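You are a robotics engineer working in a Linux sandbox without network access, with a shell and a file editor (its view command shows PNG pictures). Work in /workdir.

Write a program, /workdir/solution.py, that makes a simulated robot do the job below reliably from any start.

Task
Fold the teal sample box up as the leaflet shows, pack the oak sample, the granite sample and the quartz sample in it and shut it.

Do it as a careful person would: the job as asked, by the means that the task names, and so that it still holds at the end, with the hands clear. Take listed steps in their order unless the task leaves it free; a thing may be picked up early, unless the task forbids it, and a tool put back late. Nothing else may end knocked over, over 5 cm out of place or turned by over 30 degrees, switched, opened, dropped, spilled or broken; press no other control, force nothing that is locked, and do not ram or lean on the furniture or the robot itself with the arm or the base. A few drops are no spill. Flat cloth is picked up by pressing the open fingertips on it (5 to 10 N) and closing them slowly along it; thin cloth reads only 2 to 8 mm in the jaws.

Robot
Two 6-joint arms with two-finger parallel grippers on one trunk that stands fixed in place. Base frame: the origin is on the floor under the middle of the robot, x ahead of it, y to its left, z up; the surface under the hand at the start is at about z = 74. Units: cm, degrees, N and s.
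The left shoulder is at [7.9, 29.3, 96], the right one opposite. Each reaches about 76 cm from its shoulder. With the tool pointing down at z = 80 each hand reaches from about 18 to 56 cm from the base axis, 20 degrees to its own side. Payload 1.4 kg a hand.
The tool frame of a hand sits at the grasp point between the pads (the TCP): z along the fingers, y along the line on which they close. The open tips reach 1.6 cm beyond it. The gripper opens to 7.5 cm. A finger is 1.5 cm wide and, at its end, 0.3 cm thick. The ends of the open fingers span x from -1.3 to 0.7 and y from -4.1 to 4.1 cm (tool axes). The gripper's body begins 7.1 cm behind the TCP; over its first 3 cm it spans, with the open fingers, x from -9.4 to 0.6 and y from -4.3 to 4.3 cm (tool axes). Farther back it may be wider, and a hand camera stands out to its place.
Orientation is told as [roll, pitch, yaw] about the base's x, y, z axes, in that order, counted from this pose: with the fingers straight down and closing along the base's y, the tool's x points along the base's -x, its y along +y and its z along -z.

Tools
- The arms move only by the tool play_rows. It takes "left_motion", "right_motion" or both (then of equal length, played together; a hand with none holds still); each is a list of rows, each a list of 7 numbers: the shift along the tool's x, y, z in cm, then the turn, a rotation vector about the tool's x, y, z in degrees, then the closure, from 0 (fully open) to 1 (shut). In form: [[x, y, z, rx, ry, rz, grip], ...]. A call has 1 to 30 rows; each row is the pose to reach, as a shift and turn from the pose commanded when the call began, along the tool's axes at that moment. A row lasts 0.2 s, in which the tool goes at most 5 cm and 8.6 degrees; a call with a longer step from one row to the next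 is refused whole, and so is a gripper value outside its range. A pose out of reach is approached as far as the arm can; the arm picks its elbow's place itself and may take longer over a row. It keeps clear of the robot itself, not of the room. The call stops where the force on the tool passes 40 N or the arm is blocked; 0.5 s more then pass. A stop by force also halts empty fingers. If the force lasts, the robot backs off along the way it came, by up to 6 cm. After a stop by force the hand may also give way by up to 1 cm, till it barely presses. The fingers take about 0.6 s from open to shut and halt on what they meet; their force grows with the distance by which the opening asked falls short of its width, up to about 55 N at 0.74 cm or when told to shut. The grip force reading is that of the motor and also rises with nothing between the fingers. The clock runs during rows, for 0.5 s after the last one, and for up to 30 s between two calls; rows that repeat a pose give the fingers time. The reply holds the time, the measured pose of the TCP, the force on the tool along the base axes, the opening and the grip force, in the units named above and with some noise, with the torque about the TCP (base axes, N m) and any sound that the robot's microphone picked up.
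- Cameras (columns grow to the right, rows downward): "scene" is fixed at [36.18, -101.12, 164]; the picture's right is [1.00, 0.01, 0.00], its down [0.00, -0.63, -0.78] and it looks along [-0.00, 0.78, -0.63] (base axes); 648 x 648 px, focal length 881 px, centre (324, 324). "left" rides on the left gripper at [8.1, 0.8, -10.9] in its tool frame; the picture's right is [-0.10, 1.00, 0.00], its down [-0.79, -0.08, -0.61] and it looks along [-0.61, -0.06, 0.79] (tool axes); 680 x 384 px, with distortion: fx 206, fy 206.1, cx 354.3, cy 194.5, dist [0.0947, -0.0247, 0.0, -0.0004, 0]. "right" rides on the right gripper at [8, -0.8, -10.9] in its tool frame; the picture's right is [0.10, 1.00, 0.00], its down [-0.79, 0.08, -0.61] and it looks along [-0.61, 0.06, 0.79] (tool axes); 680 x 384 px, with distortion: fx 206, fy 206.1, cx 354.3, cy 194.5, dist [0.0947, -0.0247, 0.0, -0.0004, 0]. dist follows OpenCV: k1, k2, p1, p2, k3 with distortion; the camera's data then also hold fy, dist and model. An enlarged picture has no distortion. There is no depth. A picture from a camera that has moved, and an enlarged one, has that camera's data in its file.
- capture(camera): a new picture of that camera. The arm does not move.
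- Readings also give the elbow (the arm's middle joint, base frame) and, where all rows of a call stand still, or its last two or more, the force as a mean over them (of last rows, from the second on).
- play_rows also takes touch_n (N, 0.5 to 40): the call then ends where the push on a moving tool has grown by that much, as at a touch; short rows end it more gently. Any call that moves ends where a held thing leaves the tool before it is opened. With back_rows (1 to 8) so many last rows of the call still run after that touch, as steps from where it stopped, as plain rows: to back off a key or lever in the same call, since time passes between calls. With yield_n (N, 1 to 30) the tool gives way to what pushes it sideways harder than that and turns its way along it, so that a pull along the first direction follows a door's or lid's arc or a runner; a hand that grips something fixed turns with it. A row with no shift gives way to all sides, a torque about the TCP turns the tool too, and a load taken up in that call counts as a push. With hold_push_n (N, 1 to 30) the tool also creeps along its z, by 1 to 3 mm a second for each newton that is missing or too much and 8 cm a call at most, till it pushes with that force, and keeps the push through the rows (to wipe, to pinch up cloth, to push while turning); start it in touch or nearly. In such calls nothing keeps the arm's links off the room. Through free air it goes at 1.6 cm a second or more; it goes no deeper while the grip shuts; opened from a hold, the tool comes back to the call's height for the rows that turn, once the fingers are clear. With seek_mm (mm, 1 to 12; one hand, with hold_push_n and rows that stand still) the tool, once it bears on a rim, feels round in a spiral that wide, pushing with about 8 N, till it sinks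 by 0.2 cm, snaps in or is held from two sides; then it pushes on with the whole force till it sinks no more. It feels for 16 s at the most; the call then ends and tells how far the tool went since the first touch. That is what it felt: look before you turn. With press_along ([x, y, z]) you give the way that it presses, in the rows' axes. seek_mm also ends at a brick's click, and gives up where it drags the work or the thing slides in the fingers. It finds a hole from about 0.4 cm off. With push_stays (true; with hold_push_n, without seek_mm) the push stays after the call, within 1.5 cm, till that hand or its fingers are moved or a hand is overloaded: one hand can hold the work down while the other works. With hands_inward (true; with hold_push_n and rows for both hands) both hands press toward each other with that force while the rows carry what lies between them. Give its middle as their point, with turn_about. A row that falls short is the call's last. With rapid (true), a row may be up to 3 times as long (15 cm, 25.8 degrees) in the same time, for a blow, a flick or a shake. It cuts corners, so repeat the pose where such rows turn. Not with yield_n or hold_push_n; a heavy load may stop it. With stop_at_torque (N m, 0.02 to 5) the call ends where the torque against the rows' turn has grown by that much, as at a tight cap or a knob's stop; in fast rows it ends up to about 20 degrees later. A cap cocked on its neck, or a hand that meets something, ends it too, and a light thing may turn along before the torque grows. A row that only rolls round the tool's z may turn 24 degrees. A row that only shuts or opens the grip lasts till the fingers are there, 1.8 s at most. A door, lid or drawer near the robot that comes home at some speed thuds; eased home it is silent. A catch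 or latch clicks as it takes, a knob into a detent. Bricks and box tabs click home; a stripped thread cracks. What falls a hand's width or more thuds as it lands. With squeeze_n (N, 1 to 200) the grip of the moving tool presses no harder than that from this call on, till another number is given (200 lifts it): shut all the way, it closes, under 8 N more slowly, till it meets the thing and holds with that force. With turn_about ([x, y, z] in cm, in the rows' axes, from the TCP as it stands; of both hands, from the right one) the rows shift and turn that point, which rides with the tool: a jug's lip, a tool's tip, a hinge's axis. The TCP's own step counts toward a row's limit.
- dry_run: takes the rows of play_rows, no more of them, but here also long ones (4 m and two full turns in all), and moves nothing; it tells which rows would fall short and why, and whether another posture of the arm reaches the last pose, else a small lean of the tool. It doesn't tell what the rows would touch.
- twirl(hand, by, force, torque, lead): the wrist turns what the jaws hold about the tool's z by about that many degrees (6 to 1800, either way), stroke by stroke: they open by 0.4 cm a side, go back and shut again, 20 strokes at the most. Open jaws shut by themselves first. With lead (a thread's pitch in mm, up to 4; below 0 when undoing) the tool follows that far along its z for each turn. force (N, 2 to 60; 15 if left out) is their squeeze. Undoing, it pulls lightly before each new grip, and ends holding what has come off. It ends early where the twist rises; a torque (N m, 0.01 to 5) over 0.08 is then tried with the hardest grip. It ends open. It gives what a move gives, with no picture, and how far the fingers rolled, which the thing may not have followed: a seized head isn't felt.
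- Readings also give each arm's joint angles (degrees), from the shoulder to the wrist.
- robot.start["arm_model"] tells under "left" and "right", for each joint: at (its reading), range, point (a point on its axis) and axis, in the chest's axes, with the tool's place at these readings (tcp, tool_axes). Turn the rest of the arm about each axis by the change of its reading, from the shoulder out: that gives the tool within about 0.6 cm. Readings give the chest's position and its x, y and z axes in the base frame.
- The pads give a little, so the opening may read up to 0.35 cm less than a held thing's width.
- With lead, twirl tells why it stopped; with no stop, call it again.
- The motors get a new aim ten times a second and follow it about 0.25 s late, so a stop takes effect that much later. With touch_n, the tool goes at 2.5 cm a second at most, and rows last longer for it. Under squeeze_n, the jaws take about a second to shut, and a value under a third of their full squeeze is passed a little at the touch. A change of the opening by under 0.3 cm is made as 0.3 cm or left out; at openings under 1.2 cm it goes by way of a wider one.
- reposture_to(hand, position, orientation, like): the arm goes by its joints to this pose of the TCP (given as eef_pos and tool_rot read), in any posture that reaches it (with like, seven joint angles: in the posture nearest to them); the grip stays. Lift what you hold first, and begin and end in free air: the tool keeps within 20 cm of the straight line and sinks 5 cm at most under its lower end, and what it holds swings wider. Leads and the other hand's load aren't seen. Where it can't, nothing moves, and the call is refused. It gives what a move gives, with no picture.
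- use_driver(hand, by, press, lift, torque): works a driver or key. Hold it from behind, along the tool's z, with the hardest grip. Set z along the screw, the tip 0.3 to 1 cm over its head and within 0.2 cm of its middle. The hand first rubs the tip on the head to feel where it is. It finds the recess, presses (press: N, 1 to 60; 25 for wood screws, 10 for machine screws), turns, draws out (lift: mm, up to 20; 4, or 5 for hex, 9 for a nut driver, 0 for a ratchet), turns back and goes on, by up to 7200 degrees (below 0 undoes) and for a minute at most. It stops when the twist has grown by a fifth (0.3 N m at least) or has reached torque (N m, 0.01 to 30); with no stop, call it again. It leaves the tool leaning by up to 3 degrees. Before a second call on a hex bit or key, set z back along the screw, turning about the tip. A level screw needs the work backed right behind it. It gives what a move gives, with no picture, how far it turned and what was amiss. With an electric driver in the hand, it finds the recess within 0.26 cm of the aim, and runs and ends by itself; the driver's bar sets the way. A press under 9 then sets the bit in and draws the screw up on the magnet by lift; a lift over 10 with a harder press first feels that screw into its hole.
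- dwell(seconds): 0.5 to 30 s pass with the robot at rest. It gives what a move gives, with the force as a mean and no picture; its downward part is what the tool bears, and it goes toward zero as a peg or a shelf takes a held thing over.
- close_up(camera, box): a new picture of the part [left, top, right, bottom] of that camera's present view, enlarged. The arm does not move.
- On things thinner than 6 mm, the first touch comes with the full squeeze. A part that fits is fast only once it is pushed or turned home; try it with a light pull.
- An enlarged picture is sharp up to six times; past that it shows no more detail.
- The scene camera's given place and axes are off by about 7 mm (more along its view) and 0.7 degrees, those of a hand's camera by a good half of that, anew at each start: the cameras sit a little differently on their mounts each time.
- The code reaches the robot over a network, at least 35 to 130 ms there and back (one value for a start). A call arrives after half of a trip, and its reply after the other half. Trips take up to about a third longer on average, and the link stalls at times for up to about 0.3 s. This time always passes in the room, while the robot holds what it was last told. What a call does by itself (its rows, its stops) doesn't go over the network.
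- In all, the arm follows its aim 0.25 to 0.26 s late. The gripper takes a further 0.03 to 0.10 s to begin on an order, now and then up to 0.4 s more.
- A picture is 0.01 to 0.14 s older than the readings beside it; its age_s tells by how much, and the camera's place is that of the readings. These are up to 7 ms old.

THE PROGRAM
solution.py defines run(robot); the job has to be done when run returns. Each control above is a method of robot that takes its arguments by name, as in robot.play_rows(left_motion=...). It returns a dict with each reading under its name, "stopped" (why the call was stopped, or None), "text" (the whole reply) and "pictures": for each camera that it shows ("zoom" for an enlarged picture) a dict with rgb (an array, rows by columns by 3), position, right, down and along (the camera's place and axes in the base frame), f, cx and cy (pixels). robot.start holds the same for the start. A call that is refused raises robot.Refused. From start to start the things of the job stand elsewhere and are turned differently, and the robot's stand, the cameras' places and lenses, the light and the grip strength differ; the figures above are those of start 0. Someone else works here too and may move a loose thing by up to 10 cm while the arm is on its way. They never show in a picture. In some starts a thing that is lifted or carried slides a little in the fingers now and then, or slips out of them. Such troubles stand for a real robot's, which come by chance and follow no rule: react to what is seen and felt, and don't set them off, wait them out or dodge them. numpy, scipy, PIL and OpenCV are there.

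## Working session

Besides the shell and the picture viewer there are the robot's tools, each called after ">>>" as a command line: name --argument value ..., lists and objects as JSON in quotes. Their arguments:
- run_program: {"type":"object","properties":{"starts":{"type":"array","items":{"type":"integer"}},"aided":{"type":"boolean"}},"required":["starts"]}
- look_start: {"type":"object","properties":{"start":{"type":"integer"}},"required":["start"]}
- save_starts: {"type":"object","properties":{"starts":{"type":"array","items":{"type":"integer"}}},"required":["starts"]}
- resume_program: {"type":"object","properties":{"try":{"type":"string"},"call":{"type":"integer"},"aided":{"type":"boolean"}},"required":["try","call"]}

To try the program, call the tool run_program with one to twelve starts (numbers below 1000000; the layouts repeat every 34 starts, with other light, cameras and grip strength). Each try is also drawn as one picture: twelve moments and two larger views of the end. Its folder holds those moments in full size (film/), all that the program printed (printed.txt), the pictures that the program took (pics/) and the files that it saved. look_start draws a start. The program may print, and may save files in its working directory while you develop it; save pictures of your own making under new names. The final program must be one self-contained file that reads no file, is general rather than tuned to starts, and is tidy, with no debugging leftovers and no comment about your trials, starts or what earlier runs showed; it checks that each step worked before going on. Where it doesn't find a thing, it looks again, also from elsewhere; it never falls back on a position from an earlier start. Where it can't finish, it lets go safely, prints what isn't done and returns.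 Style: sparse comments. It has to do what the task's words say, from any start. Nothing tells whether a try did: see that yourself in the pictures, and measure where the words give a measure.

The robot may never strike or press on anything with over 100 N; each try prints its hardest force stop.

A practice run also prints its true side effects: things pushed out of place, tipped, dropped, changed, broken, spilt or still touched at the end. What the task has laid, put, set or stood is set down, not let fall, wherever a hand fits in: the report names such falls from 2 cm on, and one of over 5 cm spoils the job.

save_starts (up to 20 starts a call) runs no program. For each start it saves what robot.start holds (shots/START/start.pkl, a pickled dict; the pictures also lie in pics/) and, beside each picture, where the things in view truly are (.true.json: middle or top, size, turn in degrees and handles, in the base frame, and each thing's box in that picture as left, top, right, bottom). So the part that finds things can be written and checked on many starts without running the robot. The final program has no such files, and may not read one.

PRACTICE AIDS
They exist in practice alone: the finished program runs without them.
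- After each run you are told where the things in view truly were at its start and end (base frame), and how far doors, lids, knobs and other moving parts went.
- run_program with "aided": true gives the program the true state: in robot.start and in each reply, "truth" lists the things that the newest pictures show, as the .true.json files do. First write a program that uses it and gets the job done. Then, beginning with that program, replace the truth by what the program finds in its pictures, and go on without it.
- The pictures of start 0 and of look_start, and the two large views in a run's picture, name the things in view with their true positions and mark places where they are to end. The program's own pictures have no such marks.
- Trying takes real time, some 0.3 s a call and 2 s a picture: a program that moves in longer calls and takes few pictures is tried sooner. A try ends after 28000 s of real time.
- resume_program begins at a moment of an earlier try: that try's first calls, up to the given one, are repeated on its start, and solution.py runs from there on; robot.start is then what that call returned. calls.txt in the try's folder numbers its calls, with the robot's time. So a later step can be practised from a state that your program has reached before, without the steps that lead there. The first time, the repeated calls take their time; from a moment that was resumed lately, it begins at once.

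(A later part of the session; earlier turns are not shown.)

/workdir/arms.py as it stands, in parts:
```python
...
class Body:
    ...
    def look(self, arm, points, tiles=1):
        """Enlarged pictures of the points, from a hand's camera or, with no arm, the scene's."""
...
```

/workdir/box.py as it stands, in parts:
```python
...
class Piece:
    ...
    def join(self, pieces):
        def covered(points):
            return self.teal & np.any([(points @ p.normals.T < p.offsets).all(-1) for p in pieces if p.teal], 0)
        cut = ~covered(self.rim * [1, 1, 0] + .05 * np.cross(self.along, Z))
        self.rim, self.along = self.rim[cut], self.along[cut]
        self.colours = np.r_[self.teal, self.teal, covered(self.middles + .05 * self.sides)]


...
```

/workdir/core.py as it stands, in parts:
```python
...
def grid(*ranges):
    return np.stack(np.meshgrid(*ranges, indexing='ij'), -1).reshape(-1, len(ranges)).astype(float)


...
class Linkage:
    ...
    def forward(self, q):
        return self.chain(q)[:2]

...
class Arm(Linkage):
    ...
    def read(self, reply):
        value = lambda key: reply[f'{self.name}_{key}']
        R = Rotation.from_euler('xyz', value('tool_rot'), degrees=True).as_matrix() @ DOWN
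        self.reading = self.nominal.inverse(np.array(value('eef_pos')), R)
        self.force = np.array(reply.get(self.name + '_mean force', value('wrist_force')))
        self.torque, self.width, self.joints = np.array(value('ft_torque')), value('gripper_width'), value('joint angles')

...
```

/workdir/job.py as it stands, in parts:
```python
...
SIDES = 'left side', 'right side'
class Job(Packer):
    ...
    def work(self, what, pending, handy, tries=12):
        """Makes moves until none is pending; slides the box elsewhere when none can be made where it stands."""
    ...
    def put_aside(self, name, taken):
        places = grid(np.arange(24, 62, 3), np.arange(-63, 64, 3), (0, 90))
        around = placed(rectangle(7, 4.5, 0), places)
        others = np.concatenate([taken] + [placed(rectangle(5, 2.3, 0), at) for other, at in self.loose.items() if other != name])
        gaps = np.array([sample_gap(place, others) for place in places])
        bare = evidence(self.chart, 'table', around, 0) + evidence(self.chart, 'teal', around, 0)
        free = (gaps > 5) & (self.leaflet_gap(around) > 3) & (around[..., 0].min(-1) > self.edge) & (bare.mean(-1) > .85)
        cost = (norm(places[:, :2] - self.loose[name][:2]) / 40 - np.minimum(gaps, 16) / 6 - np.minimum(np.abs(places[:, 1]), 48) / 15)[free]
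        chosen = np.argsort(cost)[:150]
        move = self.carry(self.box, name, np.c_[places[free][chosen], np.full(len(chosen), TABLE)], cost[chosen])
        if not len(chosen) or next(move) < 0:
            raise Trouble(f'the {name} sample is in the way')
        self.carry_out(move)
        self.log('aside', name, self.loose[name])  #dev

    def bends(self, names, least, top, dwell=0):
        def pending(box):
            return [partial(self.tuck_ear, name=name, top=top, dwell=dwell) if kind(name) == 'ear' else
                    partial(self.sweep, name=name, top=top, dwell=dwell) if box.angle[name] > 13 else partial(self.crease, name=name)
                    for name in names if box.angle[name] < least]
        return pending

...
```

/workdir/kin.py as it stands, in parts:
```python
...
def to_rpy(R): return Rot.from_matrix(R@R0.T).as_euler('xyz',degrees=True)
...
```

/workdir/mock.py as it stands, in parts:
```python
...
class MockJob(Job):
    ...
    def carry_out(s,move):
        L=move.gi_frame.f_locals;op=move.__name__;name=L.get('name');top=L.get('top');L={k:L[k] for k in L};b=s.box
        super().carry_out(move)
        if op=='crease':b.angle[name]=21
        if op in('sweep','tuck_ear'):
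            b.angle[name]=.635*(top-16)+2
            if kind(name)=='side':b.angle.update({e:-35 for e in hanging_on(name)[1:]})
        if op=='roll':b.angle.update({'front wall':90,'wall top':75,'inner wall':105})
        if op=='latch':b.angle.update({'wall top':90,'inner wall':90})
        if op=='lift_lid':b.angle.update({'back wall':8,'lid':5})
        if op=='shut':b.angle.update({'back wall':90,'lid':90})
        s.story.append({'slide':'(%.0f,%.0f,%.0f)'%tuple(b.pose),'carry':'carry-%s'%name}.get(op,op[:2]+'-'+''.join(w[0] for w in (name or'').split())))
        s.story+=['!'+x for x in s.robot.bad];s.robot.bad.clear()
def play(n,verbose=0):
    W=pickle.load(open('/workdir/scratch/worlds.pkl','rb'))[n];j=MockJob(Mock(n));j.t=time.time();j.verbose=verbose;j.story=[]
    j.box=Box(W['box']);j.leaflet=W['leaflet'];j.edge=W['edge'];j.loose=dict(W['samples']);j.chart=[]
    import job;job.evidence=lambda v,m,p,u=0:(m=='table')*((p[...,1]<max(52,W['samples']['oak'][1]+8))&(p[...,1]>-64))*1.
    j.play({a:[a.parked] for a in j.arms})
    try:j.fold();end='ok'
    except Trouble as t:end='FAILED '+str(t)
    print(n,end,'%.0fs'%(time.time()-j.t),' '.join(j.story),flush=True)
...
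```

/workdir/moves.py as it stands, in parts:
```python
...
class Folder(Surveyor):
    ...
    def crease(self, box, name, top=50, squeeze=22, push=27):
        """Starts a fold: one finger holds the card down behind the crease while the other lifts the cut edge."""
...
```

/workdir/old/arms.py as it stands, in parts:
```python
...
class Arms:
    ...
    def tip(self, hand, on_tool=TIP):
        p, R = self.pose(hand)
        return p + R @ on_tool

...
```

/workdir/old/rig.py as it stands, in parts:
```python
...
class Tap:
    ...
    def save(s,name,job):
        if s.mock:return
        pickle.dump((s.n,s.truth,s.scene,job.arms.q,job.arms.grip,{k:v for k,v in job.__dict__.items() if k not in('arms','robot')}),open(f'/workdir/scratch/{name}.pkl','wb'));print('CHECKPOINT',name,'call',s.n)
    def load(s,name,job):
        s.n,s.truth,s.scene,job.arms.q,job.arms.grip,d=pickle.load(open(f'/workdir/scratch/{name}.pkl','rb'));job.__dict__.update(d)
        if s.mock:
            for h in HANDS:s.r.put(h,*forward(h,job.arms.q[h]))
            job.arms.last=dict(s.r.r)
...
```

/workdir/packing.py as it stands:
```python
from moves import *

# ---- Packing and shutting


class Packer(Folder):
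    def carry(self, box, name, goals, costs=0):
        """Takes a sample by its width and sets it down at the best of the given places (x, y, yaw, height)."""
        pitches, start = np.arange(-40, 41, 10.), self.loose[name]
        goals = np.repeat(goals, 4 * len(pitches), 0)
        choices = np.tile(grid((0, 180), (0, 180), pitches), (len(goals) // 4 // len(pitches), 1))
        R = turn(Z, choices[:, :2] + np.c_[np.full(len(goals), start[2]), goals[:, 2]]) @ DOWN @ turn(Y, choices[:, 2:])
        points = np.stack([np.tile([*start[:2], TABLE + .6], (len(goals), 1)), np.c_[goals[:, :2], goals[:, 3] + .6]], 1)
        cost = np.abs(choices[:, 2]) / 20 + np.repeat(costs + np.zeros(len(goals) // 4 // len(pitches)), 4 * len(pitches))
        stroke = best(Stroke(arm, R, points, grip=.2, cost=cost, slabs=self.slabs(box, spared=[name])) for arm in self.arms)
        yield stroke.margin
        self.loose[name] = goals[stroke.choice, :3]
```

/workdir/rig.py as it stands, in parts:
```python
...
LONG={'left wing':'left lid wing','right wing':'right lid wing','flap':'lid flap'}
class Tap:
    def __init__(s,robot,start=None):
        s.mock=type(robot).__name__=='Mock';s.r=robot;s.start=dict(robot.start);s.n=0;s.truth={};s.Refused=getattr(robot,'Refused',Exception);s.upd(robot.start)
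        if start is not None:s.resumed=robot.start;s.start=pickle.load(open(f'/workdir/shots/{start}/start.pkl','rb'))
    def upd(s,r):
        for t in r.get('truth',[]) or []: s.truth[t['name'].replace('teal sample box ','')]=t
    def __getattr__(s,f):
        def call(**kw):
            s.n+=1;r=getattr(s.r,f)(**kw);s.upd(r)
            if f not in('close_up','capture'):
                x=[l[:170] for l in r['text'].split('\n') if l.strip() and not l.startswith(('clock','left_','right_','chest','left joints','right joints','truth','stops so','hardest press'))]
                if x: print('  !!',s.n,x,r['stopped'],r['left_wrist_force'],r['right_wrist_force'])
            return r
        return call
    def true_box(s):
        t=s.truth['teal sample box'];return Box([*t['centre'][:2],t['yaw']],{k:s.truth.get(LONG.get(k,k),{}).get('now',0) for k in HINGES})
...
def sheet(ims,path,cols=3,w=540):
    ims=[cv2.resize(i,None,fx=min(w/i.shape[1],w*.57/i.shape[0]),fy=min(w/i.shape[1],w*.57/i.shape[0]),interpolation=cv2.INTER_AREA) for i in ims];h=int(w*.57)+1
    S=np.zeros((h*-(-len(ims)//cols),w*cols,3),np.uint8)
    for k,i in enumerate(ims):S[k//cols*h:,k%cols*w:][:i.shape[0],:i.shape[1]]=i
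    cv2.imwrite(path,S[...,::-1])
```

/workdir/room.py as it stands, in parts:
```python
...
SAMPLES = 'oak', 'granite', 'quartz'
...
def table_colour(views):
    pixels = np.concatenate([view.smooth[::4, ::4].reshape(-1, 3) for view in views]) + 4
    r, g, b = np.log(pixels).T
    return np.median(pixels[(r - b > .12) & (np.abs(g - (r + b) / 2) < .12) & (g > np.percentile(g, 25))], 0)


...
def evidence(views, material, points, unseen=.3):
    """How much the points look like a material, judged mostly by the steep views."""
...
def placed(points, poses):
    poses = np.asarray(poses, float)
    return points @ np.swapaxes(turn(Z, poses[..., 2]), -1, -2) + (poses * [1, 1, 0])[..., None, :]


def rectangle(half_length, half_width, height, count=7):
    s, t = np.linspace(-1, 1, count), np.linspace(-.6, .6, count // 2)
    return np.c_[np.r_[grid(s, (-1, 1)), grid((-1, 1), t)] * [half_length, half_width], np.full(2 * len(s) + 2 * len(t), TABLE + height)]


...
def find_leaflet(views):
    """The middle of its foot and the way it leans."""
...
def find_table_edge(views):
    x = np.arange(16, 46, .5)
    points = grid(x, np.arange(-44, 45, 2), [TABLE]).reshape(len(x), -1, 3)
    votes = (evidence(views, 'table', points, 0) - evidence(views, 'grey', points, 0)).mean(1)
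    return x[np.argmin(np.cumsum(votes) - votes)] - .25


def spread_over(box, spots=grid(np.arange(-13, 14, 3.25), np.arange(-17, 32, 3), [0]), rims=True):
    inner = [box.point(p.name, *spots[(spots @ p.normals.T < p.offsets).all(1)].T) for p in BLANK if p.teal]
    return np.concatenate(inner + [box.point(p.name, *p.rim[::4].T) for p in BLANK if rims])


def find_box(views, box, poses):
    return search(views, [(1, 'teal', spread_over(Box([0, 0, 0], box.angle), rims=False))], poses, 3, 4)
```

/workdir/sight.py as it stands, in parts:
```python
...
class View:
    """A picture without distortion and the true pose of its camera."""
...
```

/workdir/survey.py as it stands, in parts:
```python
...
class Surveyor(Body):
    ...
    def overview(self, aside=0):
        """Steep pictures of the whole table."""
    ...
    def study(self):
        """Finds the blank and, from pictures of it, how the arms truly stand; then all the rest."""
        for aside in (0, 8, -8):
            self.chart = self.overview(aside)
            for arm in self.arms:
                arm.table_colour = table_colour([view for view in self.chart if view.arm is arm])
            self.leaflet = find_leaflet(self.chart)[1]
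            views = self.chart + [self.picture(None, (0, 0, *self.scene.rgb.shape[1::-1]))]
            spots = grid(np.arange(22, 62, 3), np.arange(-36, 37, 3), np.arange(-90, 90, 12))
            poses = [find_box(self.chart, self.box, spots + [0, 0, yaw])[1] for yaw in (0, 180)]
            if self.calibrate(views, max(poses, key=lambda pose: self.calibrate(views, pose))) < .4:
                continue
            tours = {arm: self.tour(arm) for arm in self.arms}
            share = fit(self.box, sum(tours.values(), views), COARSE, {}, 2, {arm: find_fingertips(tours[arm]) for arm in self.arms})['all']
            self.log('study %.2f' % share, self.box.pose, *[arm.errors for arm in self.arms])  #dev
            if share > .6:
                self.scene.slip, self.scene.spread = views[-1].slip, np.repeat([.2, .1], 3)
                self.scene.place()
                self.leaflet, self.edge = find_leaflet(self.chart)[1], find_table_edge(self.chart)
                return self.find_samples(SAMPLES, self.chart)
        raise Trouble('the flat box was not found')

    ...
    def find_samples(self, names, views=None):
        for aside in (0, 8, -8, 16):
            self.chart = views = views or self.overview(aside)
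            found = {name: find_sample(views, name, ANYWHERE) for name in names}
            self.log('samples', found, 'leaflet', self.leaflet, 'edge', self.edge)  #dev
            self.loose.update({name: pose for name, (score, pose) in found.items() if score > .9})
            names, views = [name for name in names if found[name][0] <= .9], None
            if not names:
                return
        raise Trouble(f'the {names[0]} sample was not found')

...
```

```bash
cd /workdir && cat > tools/mockall.sh <<'E'
export OMP_NUM_THREADS=1 OPENBLAS_NUM_THREADS=1
cd /workdir; seq 0 33 | xargs -P2 -n1 timeout 200 python mock.py > scratch/mock.txt 2>&1; sort -n scratch/mock.txt
E
bash tools/mockall.sh | cut -c1-230
```

```text
0 ok 6s cr-rs cr-ls sw-rs sw-ls tu-lfe tu-rfe cr-iw ro- tu-rbe tu-lbe cr-rw sw-rw carry-oak (35,-8,-10) cr-lw sw-lw cr-f sw-f
1 ok 4s cr-ls cr-rs route gap -1.5  sw-rs sw-ls tu-rfe tu-lfe cr-iw ro- tu-lbe tu-rbe cr-lw cr-rw route gap -0.3  sw-lw sw-rw cr-f sw-f
2 ok 6s cr-rs sw-rs carry-quartz (39,0,22) cr-ls sw-ls tu-rfe tu-lfe cr-iw ro- tu-rbe tu-lbe cr-rw sw-rw (35,-8,-18) cr-lw sw-lw cr-f sw-f
3 ok 5s cr-rs cr-ls sw-rs sw-ls tu-rfe (38,0,165) tu-lfe cr-iw ro- tu-lbe tu-rbe cr-lw sw-lw (35,8,206) cr-rw sw-rw cr-f sw-f
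4 ok 5s cr-ls cr-rs sw-rs sw-ls tu-lfe tu-rfe cr-iw (39,2,10) ro- tu-lbe tu-rbe cr-rw route gap -1.3  sw-rw (35,-8,-18) cr-lw sw-lw cr-f sw-f
5 ok 6s cr-rs cr-ls sw-rs sw-ls tu-lfe tu-rfe cr-iw ro- tu-rbe tu-lbe cr-rw sw-rw (35,-8,-18) cr-lw sw-lw cr-f sw-f
6 ok 6s cr-rs cr-ls sw-ls sw-rs tu-rfe tu-lfe cr-iw (39,-2,170) ro- tu-rbe tu-lbe cr-lw route gap -2.4  sw-lw (35,8,198) cr-rw sw-rw cr-f sw-f
7 ok 6s cr-ls cr-rs sw-ls (39,0,22) sw-rs tu-rfe tu-lfe cr-iw ro- tu-rbe tu-lbe cr-rw sw-rw (35,-8,-26) cr-lw sw-lw cr-f sw-f
8 ok 5s cr-rs sw-rs cr-ls sw-ls tu-rfe tu-lfe cr-iw ro- tu-lbe tu-rbe cr-rw sw-rw (35,-8,-18) cr-lw sw-lw cr-f sw-f
9 ok 6s cr-ls cr-rs !right slack -6 trunk 13.2 !right slack -6 trunk 10.2 sw-ls sw-rs tu-lfe tu-rfe cr-iw ro- tu-lbe tu-rbe cr-lw cr-rw route gap -2.5  route gap -0.5  sw-lw (35,-8,-18) sw-rw cr-f sw-f
10 ok 5s cr-rs route gap -0.0  sw-rs (39,0,158) cr-ls sw-ls tu-lfe tu-rfe cr-iw ro- tu-lbe tu-rbe cr-lw sw-lw (35,8,206) cr-rw sw-rw cr-f sw-f
11 ok 6s cr-ls cr-rs route gap -1.4  sw-rs carry-granite (39,0,-202) sw-ls tu-lfe tu-rfe cr-iw ro- tu-lbe tu-rbe cr-lw route gap -1.4  sw-lw carry-quartz (35,8,-162) cr-rw sw-rw cr-f sw-f
12 ok 6s cr-rs cr-ls sw-rs sw-ls tu-lfe tu-rfe cr-iw (39,2,10) ro- tu-lbe tu-rbe cr-rw route gap -1.3  sw-rw (35,-8,-18) cr-lw sw-lw cr-f sw-f
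13 ok 6s cr-rs cr-ls sw-rs sw-ls tu-rfe tu-lfe cr-iw ro- tu-rbe tu-lbe cr-rw sw-rw (35,-8,-18) cr-lw sw-lw cr-f sw-f
14 ok 6s cr-rs cr-ls sw-rs sw-ls tu-lfe tu-rfe cr-iw carry-oak (39,2,10) ro- tu-lbe tu-rbe cr-rw route gap -1.3  sw-rw cr-lw route gap -1.0  sw-lw cr-f sw-f
15 ok 6s cr-ls sw-ls cr-rs (39,0,22) sw-rs tu-rfe tu-lfe cr-iw ro- tu-rbe tu-lbe cr-rw sw-rw (35,-8,-18) cr-lw sw-lw cr-f sw-f
16 ok 6s cr-rs sw-rs route gap 0.1  cr-ls sw-ls tu-rfe tu-lfe cr-iw ro- tu-rbe tu-lbe cr-rw sw-rw (35,-8,-10) cr-lw sw-lw cr-f sw-f
17 ok 6s cr-ls sw-ls carry-oak (33,3,166) cr-rs !right slack 13 trunk -0.5 sw-rs tu-rfe tu-lfe cr-iw ro- tu-lbe tu-rbe cr-lw sw-lw (34,8,183) cr-rw !left slack 16 trunk -0.6 sw-rw cr-f sw-f
18 ok 5s cr-ls sw-ls carry-granite (39,0,22) cr-rs sw-rs tu-rfe tu-lfe cr-iw ro- tu-rbe tu-lbe cr-rw sw-rw (35,-8,-26) cr-lw sw-lw cr-f sw-f
19 ok 6s cr-rs sw-rs carry-granite carry-quartz (39,0,158) cr-ls sw-ls tu-lfe tu-rfe cr-iw ro- tu-lbe tu-rbe cr-lw route gap -1.4  sw-lw (35,8,198) cr-rw sw-rw cr-f sw-f
20 ok 5s cr-ls sw-ls cr-rs !right slack -6 trunk 14.2 !right slack -6 trunk 12.6 sw-rs tu-lfe tu-rfe cr-iw ro- tu-lbe carry-oak (37,2,-22) tu-rbe cr-rw route gap 0.2  sw-rw (35,-8,-33) cr-lw sw-lw cr-f sw-f
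21 ok 6s cr-rs cr-ls sw-rs sw-ls tu-lfe tu-rfe cr-iw ro- tu-lbe tu-rbe cr-rw route gap -0.7  sw-rw (35,-8,-18) cr-lw sw-lw cr-f sw-f
22 ok 5s cr-rs cr-ls sw-ls sw-rs tu-rfe tu-lfe cr-iw route gap -0.2  ro- tu-rbe tu-lbe cr-rw sw-rw (35,-8,-18) cr-lw sw-lw cr-f sw-f
23 ok 5s cr-rs cr-f (39,0,22) sw-rs (40,0,37) cr-ls sw-ls tu-lfe tu-rfe cr-iw ro- tu-lbe tu-rbe cr-rw sw-rw (35,-8,-26) cr-lw sw-lw sw-f
24 ok 5s cr-ls cr-rs sw-ls sw-rs tu-rfe tu-lfe cr-iw ro- tu-rbe tu-lbe cr-rw sw-rw (35,8,-162) cr-lw sw-lw cr-f sw-f
25 ok 4s cr-ls cr-rs sw-rs sw-ls tu-rfe tu-lfe cr-iw ro- tu-lbe tu-rbe cr-rw cr-lw sw-lw sw-rw cr-f route gap -1.0  sw-f
26 ok 6s cr-ls sw-ls cr-rs route gap 0.2  sw-rs tu-lfe tu-rfe cr-iw ro- tu-lbe tu-rbe cr-lw cr-rw sw-rw route gap -0.0  sw-lw cr-f sw-f
27 ok 5s cr-ls sw-ls carry-oak (39,0,22) cr-rs sw-rs tu-rfe tu-lfe cr-iw ro- tu-rbe tu-lbe cr-rw sw-rw (35,-8,-26) cr-lw sw-lw cr-f sw-f
28 ok 6s cr-ls route gap -1.4  route gap 0.3  sw-ls carry-granite carry-quartz (39,0,158) cr-rs sw-rs tu-lfe tu-rfe cr-iw ro- tu-lbe tu-rbe cr-lw sw-lw (35,8,198) cr-rw sw-rw cr-f sw-f
29 ok 6s cr-ls cr-rs !right slack -5 trunk 14.2 !right slack -5 trunk 12.7 sw-ls sw-rs tu-lfe tu-rfe cr-iw ro- tu-lbe (37,2,-22) tu-rbe cr-lw cr-rw sw-lw sw-rw cr-f sw-f
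30 ok 5s cr-ls route gap -2.9  sw-ls cr-rs carry-granite (39,0,22) sw-rs tu-rfe tu-lfe cr-iw ro- tu-rbe tu-lbe cr-rw sw-rw (35,-8,-26) cr-lw sw-lw cr-f sw-f
31 ok 7s cr-rs !left slack -6 trunk 10.8 !left slack -5 trunk 8.5 cr-ls sw-rs sw-ls tu-rfe tu-lfe cr-iw ro- tu-rbe tu-lbe cr-lw sw-lw cr-rw (34,-8,-10) sw-rw cr-f sw-f
32 ok 7s cr-rs route gap -3.1  sw-rs cr-ls !left slack -6 trunk 11.6 (39,0,158) sw-ls tu-lfe tu-rfe cr-iw ro- tu-lbe tu-rbe cr-lw route gap -1.4  sw-lw (35,8,198) cr-rw sw-rw cr-f sw-f
33 ok 5s cr-rs route gap 0.1  sw-rs cr-ls sw-ls tu-rfe tu-lfe cr-iw carry-oak (39,2,10) ro- tu-lbe tu-rbe cr-rw route gap -1.3  sw-rw cr-lw route gap -1.0  sw-lw cr-f sw-f
```

```bash
cd /workdir && python - <<'E'
s=open('survey.py').read()
s=s.replace("""            self.chart = self.overview(aside)
            for arm in self.arms:
                arm.table_colour = table_colour([view for view in self.chart if view.arm is arm])
            self.leaflet = find_leaflet(self.chart)[1]
            views = self.chart + [""","""            chart = self.overview(aside)
            for arm in self.arms:
                arm.table_colour = table_colour([view for view in chart if view.arm is arm])
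            self.leaflet = find_leaflet(chart)[1]
            views = chart + [""")
s=s.replace("find_box(self.chart,","find_box(chart,")
s=s.replace("""                self.leaflet, self.edge = find_leaflet(self.chart)[1], find_table_edge(self.chart)
                return self.find_samples(SAMPLES, self.chart)""","""                self.leaflet, self.edge, self.places = find_leaflet(chart)[1], find_table_edge(chart), find_places(chart)
                return self.find_samples(SAMPLES, chart)""")
s=s.replace("self.chart = views = views or","views = views or")
open('survey.py','w').write(s)
s=open('room.py').read()
s=s.replace("def spread_over(",'''def find_places(views):
    """Poses in which a sample would lie well on the table."""
    places = grid(np.arange(24, 62, 3), np.arange(-63, 64, 3), (0, 90))
    around = placed(rectangle(7, 4.5, 0), places)
    return places[(evidence(views, 'table', around, 0) + evidence(views, 'teal', around, 0)).mean(-1) > .85]


def spread_over(''')
open('room.py','w').write(s)
s=open('job.py').read()
s=s.replace("""        places = grid(np.arange(24, 62, 3), np.arange(-63, 64, 3), (0, 90))
        around = placed(rectangle(7, 4.5, 0), places)
""","""        places, around = self.places, placed(rectangle(7, 4.5, 0), self.places)
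""")
s=s.replace("""        bare = evidence(self.chart, 'table', around, 0) + evidence(self.chart, 'teal', around, 0)
""","").replace(" & (bare.mean(-1) > .85)","")
open('job.py','w').write(s)
s=open('mock.py').read()
s=s.replace(";j.chart=[]","")
a=s.index("    import job;");b=s.index("    j.play(")
s=s[:a]+"    p=grid(np.arange(24,62,3),np.arange(-57,64,3),(0,90));j.places=p[p[:,1]<max(46,W['samples']['oak'][1]+2)]\n"+s[b:]
open('mock.py','w').write(s)
E
cat > dev.py <<'E'
"""dev: Job with logging, truth comparison and checkpoints"""
from rig import *
from job import *
import traceback
SHORT=lambda n:''.join(w[0] for w in n.split())
class Dev(Job):
    def __init__(s,robot,resume=None):
        s.f=open('log.txt','w')
        if resume:
            n,start,state,truth=pickle.load(open(resume,'rb'));tap=Tap(robot);tap.start=start;tap.n=n;tap.truth={**truth,**tap.truth}
            s.__dict__.update(state);s.robot=tap;s.reply=robot.start
        else:super().__init__(Tap(robot))
        s.robot.out=s.log;s.story=[]
    def log(s,*a):
        t=' '.join(('%.1f'%x if isinstance(x,(float,np.floating)) else str(x)) for x in a);t=t.replace('np.float64','').replace('array','')
        print(s.robot.n,t,file=s.f,flush=True)
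        if t.startswith('trouble'):s.story.append('['+t[9:]+']')
    def tell(s,arm,tag,*more):
        s.log('   ',tag,arm.name[0],'tip',arm.tip(),'rpy',to_rpy(arm.forward(arm.now)[1]).round(0),'F',arm.force,'w %.2f'%arm.width,*more)
    def truly(s,keys=None):
        if 'teal sample box' not in s.robot.truth:return ''
        t=s.robot.true_box();return 'TRUE %s '%t.pose+' '.join('%s %.0f'%(SHORT(k),t.angle[k]) for k in keys or HINGES if abs(t.angle[k])>2)
    def seen(s,views):
        s.log('  seen %.2f'%s.shares['all'],s.box.pose,' '.join('%s %.0f(%.1f)'%(SHORT(k),v,s.shares[k]) for k,v in s.box.angle.items() if abs(v)>3),s.truly());s.views=views
    def peek(s,name='front wall',half=13):
        H=s.box.crease(name)[0];s.look(None,H+grid((-half,half),(-half,half),(0,5)));s.log('      ',s.truly())
    def carry_out(s,move):
        L=move.gi_frame.f_locals;op=move.__name__;name=L.get('name') or '';n=s.robot.n;s.log('>',op,name)
        super().carry_out(move)
        s.story.append('(%.0f,%.0f,%.0f)'%tuple(s.box.pose) if op=='slide' else '%s-%s%s'%(op[:2],SHORT(name),'=%.0f'%s.box.angle[name] if name in HINGES else ''))
    def mark(s,tag):
        start={**s.robot.start}
        pickle.dump((s.robot.n,start,{k:v for k,v in s.__dict__.items() if k not in('robot','f','reply','views','story')},s.robot.truth),open(tag+'.pkl','wb'));s.log('CHECKPOINT',tag);s.story.append('<%s@%d>'%(tag,s.robot.n))
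    def guard(s,f):
        try:f()
        except Trouble as t:s.story.append('FAILED: %s'%t)
        except Exception:traceback.print_exc()
        print(' '.join(s.story))
E
python - <<'E'
s=open('/workdir/rig.py').read()
s=s.replace("if x: print('  !!',s.n,x,","if x: s.out('  !!',x,").replace("class Tap:\n","class Tap:\n    out=print\n")
open('/workdir/rig.py','w').write(s)
E
cat > solution.py <<'E'
import sys;sys.path.insert(0,'/workdir')
from dev import *
def run(robot):
    j=Dev(robot)
    def f():
        j.study();j.mark('study');j.loose={}
        j.work('raising the sides', j.bends(SIDES, 88, 160, 4), (39, 0, 22));j.mark('sides')
        j.work('turning the front ears in', j.bends(('left front ear', 'right front ear'), 84, 155), (38, 0, 15));j.mark('ears')
    j.guard(f)
E
python -c "import dev"
```

```text
(no output)
```

>>> run_program --starts '[13,25]' --aided true

```text
start 13: the program ran to its end; ended at 343 s after 223 calls; force stops 0; side effects: none; picture: runs/063_start13/film.png
truly, at the start (base frame, cm): teal sample box middle [39.0, -11.9, 74.1], turned 25.0 degrees; oak sample middle [40.9, 43.6, 75.0], turned 87.0 degrees; teal sample box inside top [38.9, -11.7, 74.3], turned 25.0 degrees; granite sample middle [32.7, -35.4, 75.0], turned 109.0 degrees; quartz sample middle [44.0, -39.0, 75.0], turned 43.0 degrees; teal sample box left front ear middle [32.5, -26.7, 74.1], turned to -0.0 degrees (shut 90.0, open 0.0); teal sample box left lid wing middle [20.2, 2.6, 74.1], turned to 0.0 degrees (shut 90.0, open 0.0); teal sample box lid middle [30.4, 7.0, 74.1], turned to -0.0 degrees (shut 90.0, open 0.0); teal sample box back wall middle [34.6, -2.2, 74.1], turned to -0.0 degrees (shut 90.0, open 0.0);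 teal sample box left back ear middle [23.6, -7.3, 74.1], turned to 0.0 degrees (shut 90.0, open 0.0); teal sample box wall top middle [44.6, -24.1, 74.1], turned to -0.0 degrees (shut 90.0, open 0.0); teal sample box inner wall middle [45.7, -26.6, 74.1], turned to -0.0 degrees (shut 90.0, open 0.0); teal sample box left side middle [28.0, -16.9, 74.1], turned to 0.0 degrees (shut 90.0, open 0.0); teal sample box front wall middle [43.4, -21.6, 74.1], turned to -0.0 degrees (shut 90.0, open 0.0); teal sample box lid flap middle [26.4, 15.7, 74.1], turned to 0.0 degrees (shut 90.0, open 0.0); teal sample box right lid wing middle [40.3, 11.9, 74.1], turned to 0.0 degrees (shut 90.0, open 0.0)
truly, at the end (base frame, cm): teal sample box middle [35.1, -11.3, 74.2], turned 30.0 degrees; oak sample middle [40.9, 43.6, 75.0], turned 87.0 degrees; teal sample box inside top [35.0, -11.1, 74.3], turned 30.0 degrees; granite sample middle [32.7, -35.4, 75.0], turned 109.0 degrees; quartz sample middle [44.0, -39.0, 75.0], turned 43.0 degrees; teal sample box left front ear middle [29.8, -26.6, 74.2], turned to 0.1 degrees (shut 90.0, open 0.0); teal sample box wall top middle [41.7, -23.0, 74.2], turned to 0.0 degrees (shut 90.0, open 0.0); teal sample box inner wall middle [43.0, -25.4, 74.2], turned to 0.0 degrees (shut 90.0, open 0.0); teal sample box front wall middle [40.3, -20.5, 74.2], turned to 0.0 degrees (shut 90.0, open 0.0); teal sample box left side middle [24.5, -17.3, 74.2], turned to 0.1 degrees (shut 90.0, open 0.0); teal sample box right lid wing middle [34.3, 12.5, 74.2], turned to 0.0 degrees (shut 90.0, open 0.0); teal sample box lid flap middle [20.1, 15.1, 74.2], turned to 0.0 degrees (shut 90.0, open 0.0); teal sample box right front ear middle [49.9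, -14.3, 76.8], turned to -44.2 degrees (shut 90.0, open 0.0); teal sample box lid middle [24.9, 6.7, 74.2], turned to -0.0 degrees (shut 90.0, open 0.0); teal sample box right side middle [43.3, -6.7, 76.6], turned to 95.4 degrees (shut 90.0, open 0.0); teal sample box left back ear middle [19.3, -8.1, 74.2], turned to 0.0 degrees (shut 90.0, open 0.0)
truly, parts that move: teal sample box left front ear turns from 90 (shut) to 0 (open) degrees: -0 at the start, -0 to 0.2 on the way, 0.1 at the end; teal sample box left lid wing turns from 90 (shut) to 0 (open) degrees: 0 at the start, 0 to 0 on the way, 0 at the end; teal sample box lid turns from 90 (shut) to 0 (open) degrees: -0 at the start, -0 to -0 on the way, -0 at the end; teal sample box back wall turns from 90 (shut) to 0 (open) degrees: -0 at the start, -0 to -0 on the way, 0 at the end; teal sample box left back ear turns from 90 (shut) to 0 (open) degrees: 0 at the start, 0 to 0.1 on the way, 0 at the end; teal sample box wall top turns from 90 (shut) to 0 (open) degrees: -0 at the start, -0 to -0 on the way, 0 at the end; teal sample box inner wall turns from 90 (shut) to 0 (open) degrees: -0 at the start, -0 to -0 on the way, 0 at the end; teal sample box left side turns from 90 (shut) to 0 (open) degrees: 0 at the start, 0 to 0.1 on the way, 0.1 at the end
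<study@47> cr-rs=19 [the finger slid over the edge] cr-ls=-0 [the finger slid over the edge] cr-ls=-0 [a move was cut short] sw-rs=87 sw-rs=96 [the way was blocked] cr-ls=-1 [the way was blocked] cr-ls=-1 [the way was blocked] cr-ls=-1 [the way was blocked] cr-ls=-1 [the way was blocked] cr-ls=-1 [the way was blocked] cr-ls=-1 [the way was blocked] cr-ls=-1 FAILED: raising the sides

start 25: the program ran to its end; ended at 365 s after 239 calls; force stops 0; side effects: none; picture: runs/063_start25/film.png
truly, at the start (base frame, cm): teal sample box middle [43.9, -6.8, 74.1], turned 176.0 degrees; oak sample middle [32.9, 24.1, 75.0], turned -172.0 degrees; teal sample box inside top [43.9, -6.9, 74.3], turned 176.0 degrees; granite sample middle [25.8, -47.2, 75.0], turned 180.0 degrees; quartz sample middle [39.5, -45.6, 75.0], turned -164.0 degrees; teal sample box right lid wing middle [31.5, -27.1, 74.1], turned to 0.0 degrees (shut 90.0, open 0.0); teal sample box lid flap middle [42.0, -37.1, 74.1], turned to 0.0 degrees (shut 90.0, open 0.0); teal sample box lid middle [42.6, -27.4, 74.1], turned to 0.0 degrees (shut 90.0, open 0.0); teal sample box right back ear middle [31.2, -16.5, 74.1], turned to 0.0 degrees (shut 90.0, open 0.0); teal sample box back wall middle [43.3, -17.4, 74.1], turned to -0.0 degrees (shut 90.0, open 0.0); teal sample box left lid wing middle [53.6, -28.5, 74.1], turned to 0.0 degrees (shut 90.0, open 0.0); teal sample box right side middle [31.8, -6.0, 74.1], turned to 0.0 degrees (shut 90.0, open 0.0); teal sample box inner wall middle [45.0, 9.4, 74.1], turned to 0.0 degrees (shut 90.0, open 0.0); teal sample box right front ear middle [32.6, 4.7, 74.1], turned to -0.0 degrees (shut 90.0, open 0.0); teal sample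 box wall top middle [44.8, 6.6, 74.1], turned to -0.0 degrees (shut 90.0, open 0.0); teal sample box left back ear middle [55.3, -18.1, 74.1], turned to 0.0 degrees (shut 90.0, open 0.0)
truly, at the end (base frame, cm): teal sample box middle [43.7, -6.7, 74.2], turned 176.0 degrees; oak sample middle [32.9, 24.1, 75.0], turned -172.0 degrees; teal sample box inside top [43.7, -6.9, 74.3], turned 176.0 degrees; granite sample middle [25.8, -47.2, 75.0], turned 180.0 degrees; quartz sample middle [39.5, -45.6, 75.0], turned -164.0 degrees; teal sample box right lid wing middle [31.2, -27.0, 74.2], turned to 0.0 degrees (shut 90.0, open 0.0); teal sample box right back ear middle [31.5, -15.7, 76.6], turned to -43.7 degrees (shut 90.0, open 0.0); teal sample box lid middle [42.3, -27.4, 74.2], turned to -0.0 degrees (shut 90.0, open 0.0); teal sample box lid flap middle [41.6, -37.0, 74.2], turned to 0.0 degrees (shut 90.0, open 0.0); teal sample box back wall middle [43.0, -17.3, 74.2], turned to 0.0 degrees (shut 90.0, open 0.0); teal sample box right side middle [34.1, -6.1, 76.6], turned to 89.9 degrees (shut 90.0, open 0.0); teal sample box left lid wing middle [53.3, -28.5, 74.2], turned to 0.1 degrees (shut 90.0, open 0.0); teal sample box right front ear middle [32.7, 4.0, 76.6], turned to -43.5 degrees (shut 90.0, open 0.0); teal sample box left back ear middle [53.9, -17.8, 76.5], turned to -23.6 degrees (shut 90.0, open 0.0); teal sample box inner wall middle [44.8, 9.4, 74.2], turned to 0.0 degrees (shut 90.0, open 0.0); teal sample box wall top middle [44.6, 6.7, 74.2], turned to 0.0 degrees (shut 90.0, open 0.0)
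truly, parts that move: teal sample box right lid wing turns from 90 (shut) to 0 (open) degrees: 0 at the start, 0 to 0 on the way, 0 at the end; teal sample box lid flap turns from 90 (shut) to 0 (open) degrees: 0 at the start, 0 to 0 on the way, 0 at the end; teal sample box lid turns from 90 (shut) to 0 (open) degrees: 0 at the start, 0 to 0 on the way, -0 at the end; teal sample box right back ear turns from 90 (shut) to 0 (open) degrees: 0 at the start, -78.9 to 0 on the way, -43.7 at the end; teal sample box back wall turns from 90 (shut) to 0 (open) degrees: -0 at the start, -0.1 to -0 on the way, 0 at the end; teal sample box left lid wing turns from 90 (shut) to 0 (open) degrees: 0 at the start, 0 to 0.1 on the way, 0.1 at the end; teal sample box right side turns from 90 (shut) to 0 (open) degrees: 0 at the start, 0 to 161.2 on the way, 89.9 at the end; teal sample box inner wall turns from 90 (shut) to 0 (open) degrees: 0 at the start, 0 to 0 on the way, 0 at the end
<study@48> [the box is not where it was] cr-rs=0 cr-rs=22 [the box is not where it was] sw-rs=21 cr-ls=21 sw-rs=95 [the box is not where it was] sw-ls=20 sw-ls=-0 [the box is not where it was] cr-ls=-1 [the finger slid over the edge] cr-ls=6 [the box is not where it was] cr-ls=6 [the finger slid over the edge] cr-ls=7 [the box is not where it was] cr-ls=6 FAILED: raising the sides
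```

```bash
cd /workdir && head -60 runs/063_start13/log.txt | cut -c1-260; echo; head -62 runs/063_start25/log.txt | cut -c1-230
```

```text
47 study 0.68 [ 39.1 -11.7  24.5] [ 0.2  0.2 -0.  -3.4  0.6 -0.8 -1.3  0.3  0.1 -0.   0.4  0.9  0.  -0.6  0.1] [-0.2  0.2  0.2  2.5 -0.2  0.3  1.3  0.1 -0.1  0.2  0.3 -0.1 -0.1 -0.1  0.4]
47 samples {'oak': ((1.2398795513937495), ([39.8, 43.7, 88.2])), 'granite': ((1.4283924071542193), ([ 33. , -35.1, 110. ])), 'quartz': ((1.1561782841535015), ([ 70.4, -31.9,   0.9]))} leaflet [ 64.5 -12.8   1.4] edge 20.2
47 CHECKPOINT study
47 raising the sides [('crease', 'left side'), ('crease', 'right side')] [2.  2.6]
47 > crease right side
54 confirm 0.71 [-0.1  0.4  0.4]
55     press r tip [49.4 -7.6 73.5] rpy [ -3.  -1. -65.] F [-5.2 -3.3 23.7] w 7.42 [-0.2 -0.7 -0.6] [-0.3 -0.6 -1. ] cop 3.4
56     clamp r tip [49.5 -7.5 73.5] rpy [ -3.  -1. -65.] F [ 0.9  0.  24.9] w 6.66
57   !! ['stopped in row 6 (right hand): the arm was blocked (hand on something outside); the commanded pose is now the measured one'] stopped in row 6 (right hand): the arm was blocked (hand on something outside); the commanded pose is now the measured one [-
57     rolled r tip [48.9 -7.7 75.5] rpy [ 36.  -1. -66.] F [0.3 0.3 0.4] w 3.65
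68   seen 0.74 [ 38.8 -11.7  24.4] rs 19(0.9) TRUE [ 38.7 -12.   24. ] rs 19
68 raising the sides [('crease', 'left side'), ('sweep', 'right side', 160, 4)] [2.4 2.1]
68 > crease left side
73 confirm 0.71 [-0.   0.1  0.2]
74     press r tip [ 27.8 -19.7  73.9] rpy [ -1.   3. -66.] F [-1.6 -1.3 25.5] w 7.44 [-1.5 -1.1 -0.6] [-1.5 -1.1 -0.4] cop -3.6
75     clamp r tip [ 28.5 -19.4  73.8] rpy [  0.   3. -66.] F [-0.9 -0.3 24. ] w 5.41
75 trouble: the finger slid over the edge
84   seen 0.74 [ 39.7 -11.2  25.7] rs 19(0.9) TRUE [ 39.7 -11.4  26. ] rs 19
84 raising the sides [('crease', 'left side'), ('sweep', 'right side', 160, 4)] [2.5 2.3]
84 > crease left side
88 confirm 0.73 [0.  0.1 0.2]
89     press r tip [ 29.1 -19.9  73.8] rpy [ -2.  -1. -64.] F [-2.2 -1.5 26.7] w 7.46 [-1.6 -1.  -0.6] [-1.6 -1.1 -0.4] cop -3.5
90     clamp r tip [ 29.8 -19.6  73.8] rpy [  0.  -1. -64.] F [-0.9 -0.9 24.6] w 5.31
90 trouble: the finger slid over the edge
99   seen 0.75 [ 40.8 -10.2  27.4] rs 19(0.9) TRUE [ 40.8 -10.5  27. ] rs 19
99 raising the sides [('crease', 'left side'), ('sweep', 'right side', 160, 4)] [2.1 2.1]
99 > sweep right side
102 confirm 0.74 [-0.1  0.2  0.3]
103     hold r tip [ 34.9 -14.2  74. ] rpy [  5.  10. -59.] F [-0.5 -2.  16.2] w 0.00
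106     down l tip [55.2 -2.7 74.5] rpy [-21.  12.  58.] F [-1.4  0.4  0.5] w 0.00 [55.1 -2.8 74.2]
107   !! ['stopped in row 30 (left hand): the arm was blocked (hand on something outside); the commanded pose is now the measured one'] stopped in row 30 (left hand): the arm was blocked (hand on something outside); the commanded pose is now the measured one [
107 trouble: a move was cut short
120   seen 0.80 [ 35.2 -11.   29.7] rs 87(0.9) rfe -37(1.0) rbe -36(0.8) TRUE [ 35.1 -11.3  30. ] rs 87 rfe -37 rbe -37
120 raising the sides [('crease', 'left side'), ('sweep', 'right side', 160, 4)] [2.2 2.2]
120 > sweep right side
123 confirm 0.84 [-0.1  0.2  0.2]
124     hold r tip [ 31.9 -13.1  74. ] rpy [ 11.  -1. -60.] F [-1.7 -2.1 18.7] w 0.00
127     down l tip [45.4 -5.  78.1] rpy [-12. -21. -58.] F [ 0.2 -0.3  0.4] w 0.00 [45.3 -5.2 78.2]
128     swept l tip [40.3 -6.2 74.7] rpy [-11. -17. -58.] F [ 5.6  1.7 27.2] w 0.00 [40.4 -8.  76. ] [ 3.5  2.  28.8]
139   seen 0.78 [ 35.1 -11.   29.6] rs 96(1.0) rfe -45(0.9) rbe -44(0.9) TRUE [ 35.1 -11.3  30. ] rs 95 rfe -44 rbe -44
139 raising the sides [('crease', 'left side')] [2.2]
139 > crease left side
139 route gap -2.0
140   !! ['left hand out of reach, approached as far as the arm can: row 17 (row 17: the arm would meet the other arm; short by 1.7 cm and 2.0 degrees)'] None [-2.1, 3.0, -0.1] [-0.7, -0.2, -0.1]
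140 trouble: the way was blocked
151   seen 0.78 [ 35.1 -11.   29.6] rs 96(1.0) rfe -45(1.0) rbe -45(0.8) TRUE [ 35.1 -11.3  30. ] rs 95 rfe -44 rbe -44
151 raising the sides [('crease', 'left side')] [2.2]
151 > crease left side
151 route gap -1.9
152   !! ['left hand out of reach, approached as far as the arm can: row 17 (row 17: the arm would meet the other arm; short by 2.4 cm and 2.0 degrees)'] None [-0.5, 0.7, 0.4] [-0.5, -0.5, -0.4]
152 trouble: the way was blocked
163   seen 0.79 [ 35.1 -11.   29.6] rs 96(1.0) rfe -45(0.9) rbe -45(0.9) TRUE [ 35.1 -11.3  30. ] rs 95 rfe -44 rbe -44
163 raising the sides [('crease', 'left side')] [2.2]
163 > crease left side
163 route gap -1.8
164   !! ['left hand out of reach, approached as far as the arm can: row 17 (row 17: the arm would meet the other arm; short by 2.5 cm and 3.0 degrees)'] None [0.2, -1.9, -0.3] [0.1, -0.6, 0.4]
164 trouble: the way was blocked
175   seen 0.79 [ 35.1 -11.   29.6] rs 96(1.0) rfe -45(1.0) rbe -45(0.9) TRUE [ 35.1 -11.3  30. ] rs 95 rfe -44 rbe -44
175 raising the sides [('crease', 'left side')] [2.2]
175 > crease left side

48 study 0.68 [ 43.9  -6.2 176.2] [ 0.3  1.  -0.1 -3.   0.6  1.8 -1.   0.6  0.5 -0.6  0.2  0.2 -0.1 -0.1 -0.4] [-0.4  0.2  0.8 -0.4 -1.3 -0.4  0.4  0.4  0.2 -0.1 -0.2  0.4 -0.3 -0.1 -0.2]
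48 samples {'oak': ((1.479174081965166), ([33.1, 24.9,  5.2])), 'granite': ((1.4250061390309545), ([ 26. , -46.6,  -1. ])), 'quartz': ((1.5835674757975844), ([ 39.8, -44.9,  15.9]))} leaflet [60.3 -3.   5.8] edge 15.8
48 CHECKPOINT study
48 raising the sides [('crease', 'left side'), ('crease', 'right side')] [1.9 2.1]
48 > crease right side
53 confirm 0.69 [-0.1  1.1  0.2]
53 trouble: the box is not where it was
62   seen 0.72 [ 43.9  -6.1 176.2]  TRUE [ 43.9  -6.8 176. ] 
62 raising the sides [('crease', 'left side'), ('crease', 'right side')] [1.9 2.1]
62 > crease right side
69 confirm 0.66 [-0.1  1.2  0.2]
70     press r tip [31.2 -8.1 74. ] rpy [ 0. -4. 86.] F [-1.3  0.1 25.3] w 7.49 [-1.1 -0.3 -0.4] [-1.1 -0.4 -0.3] cop -3.6
71     clamp r tip [31.7 -8.2 73.9] rpy [-1. -4. 86.] F [-0.4  0.1 25.2] w 6.00
72     rolled r tip [32.7 -8.2 75.7] rpy [40. -3. 84.] F [-2.2  0.4 24.7] w 5.02
73   !! ['stopped in row 3 (right hand): the held thing left the tool; the commanded pose is now the measured one'] stopped in row 3 (right hand): the held thing left the tool; the commanded pose is now the measured one [-0.3, -0.
84   seen 0.67 [ 43.9  -6.2 176.2] rs 22(0.2) TRUE [ 43.9  -6.8 176. ] rs 20
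84 raising the sides [('crease', 'left side'), ('sweep', 'right side', 160, 4)] [1.9 2.1]
84 > sweep right side
87 confirm 0.62 [-0.2  1.   0.2]
87 trouble: the box is not where it was
95   seen 0.68 [ 43.9  -6.2 176.2] rs 21(0.4) TRUE [ 43.9  -6.8 176. ] rs 20
95 raising the sides [('crease', 'left side'), ('sweep', 'right side', 160, 4)] [2.  1.9]
95 > crease left side
99 confirm 0.75 [-0.2  0.5  0.2]
100     press r tip [ 54.5 -13.6  73.5] rpy [ -3.  -2. -93.] F [-6.3 -1.2 25.4] w 7.45 [-0.5 -0.7 -0.6] [-0.5 -0.6 -1. ] cop 3.6
101     clamp r tip [ 54.4 -13.6  73.3] rpy [ -3.  -2. -93.] F [ 1.  -0.2 25.2] w 6.88
102   !! ['stopped in row 6 (right hand): the arm was blocked (hand on something outside); the commanded pose is now the measured one'] stopped in row 6 (right hand): the arm was blocked (hand on something outside); the commanded 
102     rolled r tip [ 54.5 -13.7  75.6] rpy [ 36.  -0. -94.] F [-1.1 -1.4  2.8] w 4.48
113   seen 0.63 [ 43.4  -6.1 175.8] ls 21(0.7) rs 22(0.4) TRUE [ 43.4  -6.8 176. ] ls 21 rs 20
113 raising the sides [('sweep', 'left side', 160, 4), ('sweep', 'right side', 160, 4)] [1.  1.9]
113 > sweep right side
116 confirm 0.74 [-0.2  0.3  0.2]
117     hold r tip [49.1 -7.5 74. ] rpy [ -2.  13. -60.] F [-1.5 -0.8 14.6] w 0.00
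120     down l tip [27.5 -5.2 74.4] rpy [  16.  -19. -102.] F [0.  0.1 0.4] w 0.00 [27.4 -5.  74.2]
121     swept l tip [36.8 -4.3 74.7] rpy [  15.  -15. -102.] F [-2.9  0.  25.8] w 0.00 [37.4 -5.7 76. ] [-4.   0.3 28.8]
132   seen 0.75 [ 43.5  -6.  175.4] ls 21(0.7) rs 95(1.0) rfe -44(1.0) rbe 44(0.0) TRUE [ 43.6  -6.7 175. ] ls 21 rs 94 rfe -44 rbe -44
132 raising the sides [('sweep', 'left side', 160, 4)] [0.9]
132 > sweep left side
135 confirm 0.57 [-0.1  0.9  0.2]
135 trouble: the box is not where it was
143   seen 0.74 [ 43.5  -6.1 175.3] ls 20(0.8) rs 95(1.0) rfe -45(0.9) rbe 44(0.0) TRUE [ 43.6  -6.7 175. ] ls 21 rs 94 rfe -44 rbe -44
143 raising the sides [('sweep', 'left side', 160, 4)] [0.9]
143 > sweep left side
146 confirm 0.59 [-0.1  0.5  0.2]
147     hold l tip [36.6 -8.3 74. ] rpy [-11.   5.  59.] F [-0.2  1.1 17. ] w 0.00
150     down r tip [ 59.3 -13.5  74.6] rpy [  -1.    8. -100.] F [-0.8 -0.3  0.5] w 0.00 [ 59.1 -13.3  74.2]
151     swept r tip [ 49.  -13.3  74.8] rpy [  -1.    5. -100.] F [ 4.8  0.8 23.9] w 0.00 [ 49.  -12.5  76. ] [ 4.  -0.3 28.8]
162   seen 0.74 [ 43.1  -6.  175.5] rs 91(1.0) rfe -44(1.0) lbe 19(0.3) rbe 44(0.1) TRUE [ 43.2  -6.7 176. ] ls 90 rs 90 lfe -28 rfe -44 lbe -24 rbe -44
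162 raising the sides [('crease', 'left side')] [2.5]
162 > crease left side
169 confirm 0.63 [-0.8  1.2  0.1]
169 trouble: the box is not where it was
178   seen 0.75 [ 43.1  -6.  175.4] rs 91(1.0) rfe -45(0.9) lbe 19(0.4) rbe 43(0.1) TRUE [ 43.2  -6.7 176. ] ls 90 rs 90 lfe -28 rfe -44 lbe -24 rbe -44
178 raising the sides [('crease', 'left side')] [2.5]
178 > crease left side
183 confirm 0.63 [-0.8  1.1  0.2]
184     press r tip [54.  -9.7 73.6] rpy [ 3. -8. 85.] F [-3.5  0.1 25.4] w 7.45 [-0.4 -0.4 -0.6] [-0.4 -0.4 -1. ] cop 1.1
185     clamp r tip [52.7 -9.7 73.6] rpy [ 6. -8. 84.] F [-1.8 -0.  25.8] w 2.17
185 trouble: the finger slid over the edge
194   seen 0.75 [ 43.4  -6.  175.3] ls 6(0.5) rs 91(1.0) rfe -44(0.9) lbe 18(0.4) rbe 43(0.1) TRUE [ 43.4  -6.7 175. ] ls 85 rs 90 lfe -28 rfe -44 lbe -24 rbe -44
194 raising the sides [('crease', 'left side')] [0.5]
194 > crease left side
```

```bash
cd /workdir && cat >> rig.py <<'E'
def pic(run,n,arms):
    """View of call n's zoom in a run folder"""
    j=json.load(open(f'{run}/pics/{n:03d}_zoom.json'));j['rgb']=cv2.imread(f'{run}/pics/{n:03d}_zoom.png')[...,::-1].copy()
    p=np.array(j['position']);arm=None
    if p[2]<130 or j['rgb'].shape[0]!=j['rgb'].shape[1]:
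        line=[l for l in open(f'{run}/calls.txt') if l.split()[0].rstrip(':.')==str(n)][0];arm=([a for a in arms if a.name in line] or [None])[0]
    return View(j,arm)
def zooms(run):
    import glob;return sorted(int(f.split('/')[-1][:-10]) for f in glob.glob(f'{run}/pics/*_zoom.png'))
E
sed -n '1,3p;50,56p' runs/063_start25/calls.txt | cut -c1-200; cat runs/063_start25/pics/052_zoom.json | cut -c1-600; python - <<'E'
import sys;sys.path.insert(0,'/workdir')
from rig import *
print(zooms('runs/063_start25'))
ims=[cv2.imread(f'runs/063_start25/pics/{n:03d}_zoom.png')[...,::-1] for n in(158,159,160,161,162,52,53)]+[cv2.imread(f'runs/063_start13/pics/{n:03d}_zoom.png')[...,::-1] for n in(4,9)]
sheet(ims,'scratch/m.png',3,540)
E
```

```text
1 1.6 s play_rows
2 1.6 s close_up
3 1.7 s close_up
50 86.3 s play_rows
51 87.5 s play_rows
52 87.5 s close_up
53 87.6 s close_up
54 88.5 s play_rows
55 89.9 s play_rows
56 91.0 s play_rows
[0, 0, 0, 0, 0, 0, 0, 1, 1, 1, 1, 1, 1, 2, 2, 2, 2, 3, 3, 3, 4, 4, 4, 4, 5, 5, 5, 6, 6, 7, 7, 7, 7, 7, 8, 8, 9, 9, 9, 10, 10, 10, 10, 10, 11, 11, 11, 11, 11, 11, 13, 13, 13, 13, 13, 13, 13, 15, 15, 15, 15, 15, 15, 16, 16, 16, 16, 16, 16, 17, 17, 18, 18, 18, 19, 19, 19, 19, 20, 20, 20, 20, 20, 21, 21, 22, 22, 22, 22, 22, 22, 22, 23, 23, 23, 23, 23, 24, 24, 25, 25, 25, 25, 25, 26, 26, 26, 27, 27, 27, 27]cat: runs/063_start25/pics/052_zoom.json: No such file or directory
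[ WARN:0@0.238] global loadsave.cpp:275 findDecoder imread_('runs/063_start25/pics/158_zoom.png'): can't open/read file: check file path/integrity
Traceback (most recent call last):
  File "<stdin>", line 4, in <module>
TypeError: 'NoneType' object is not subscriptable
```

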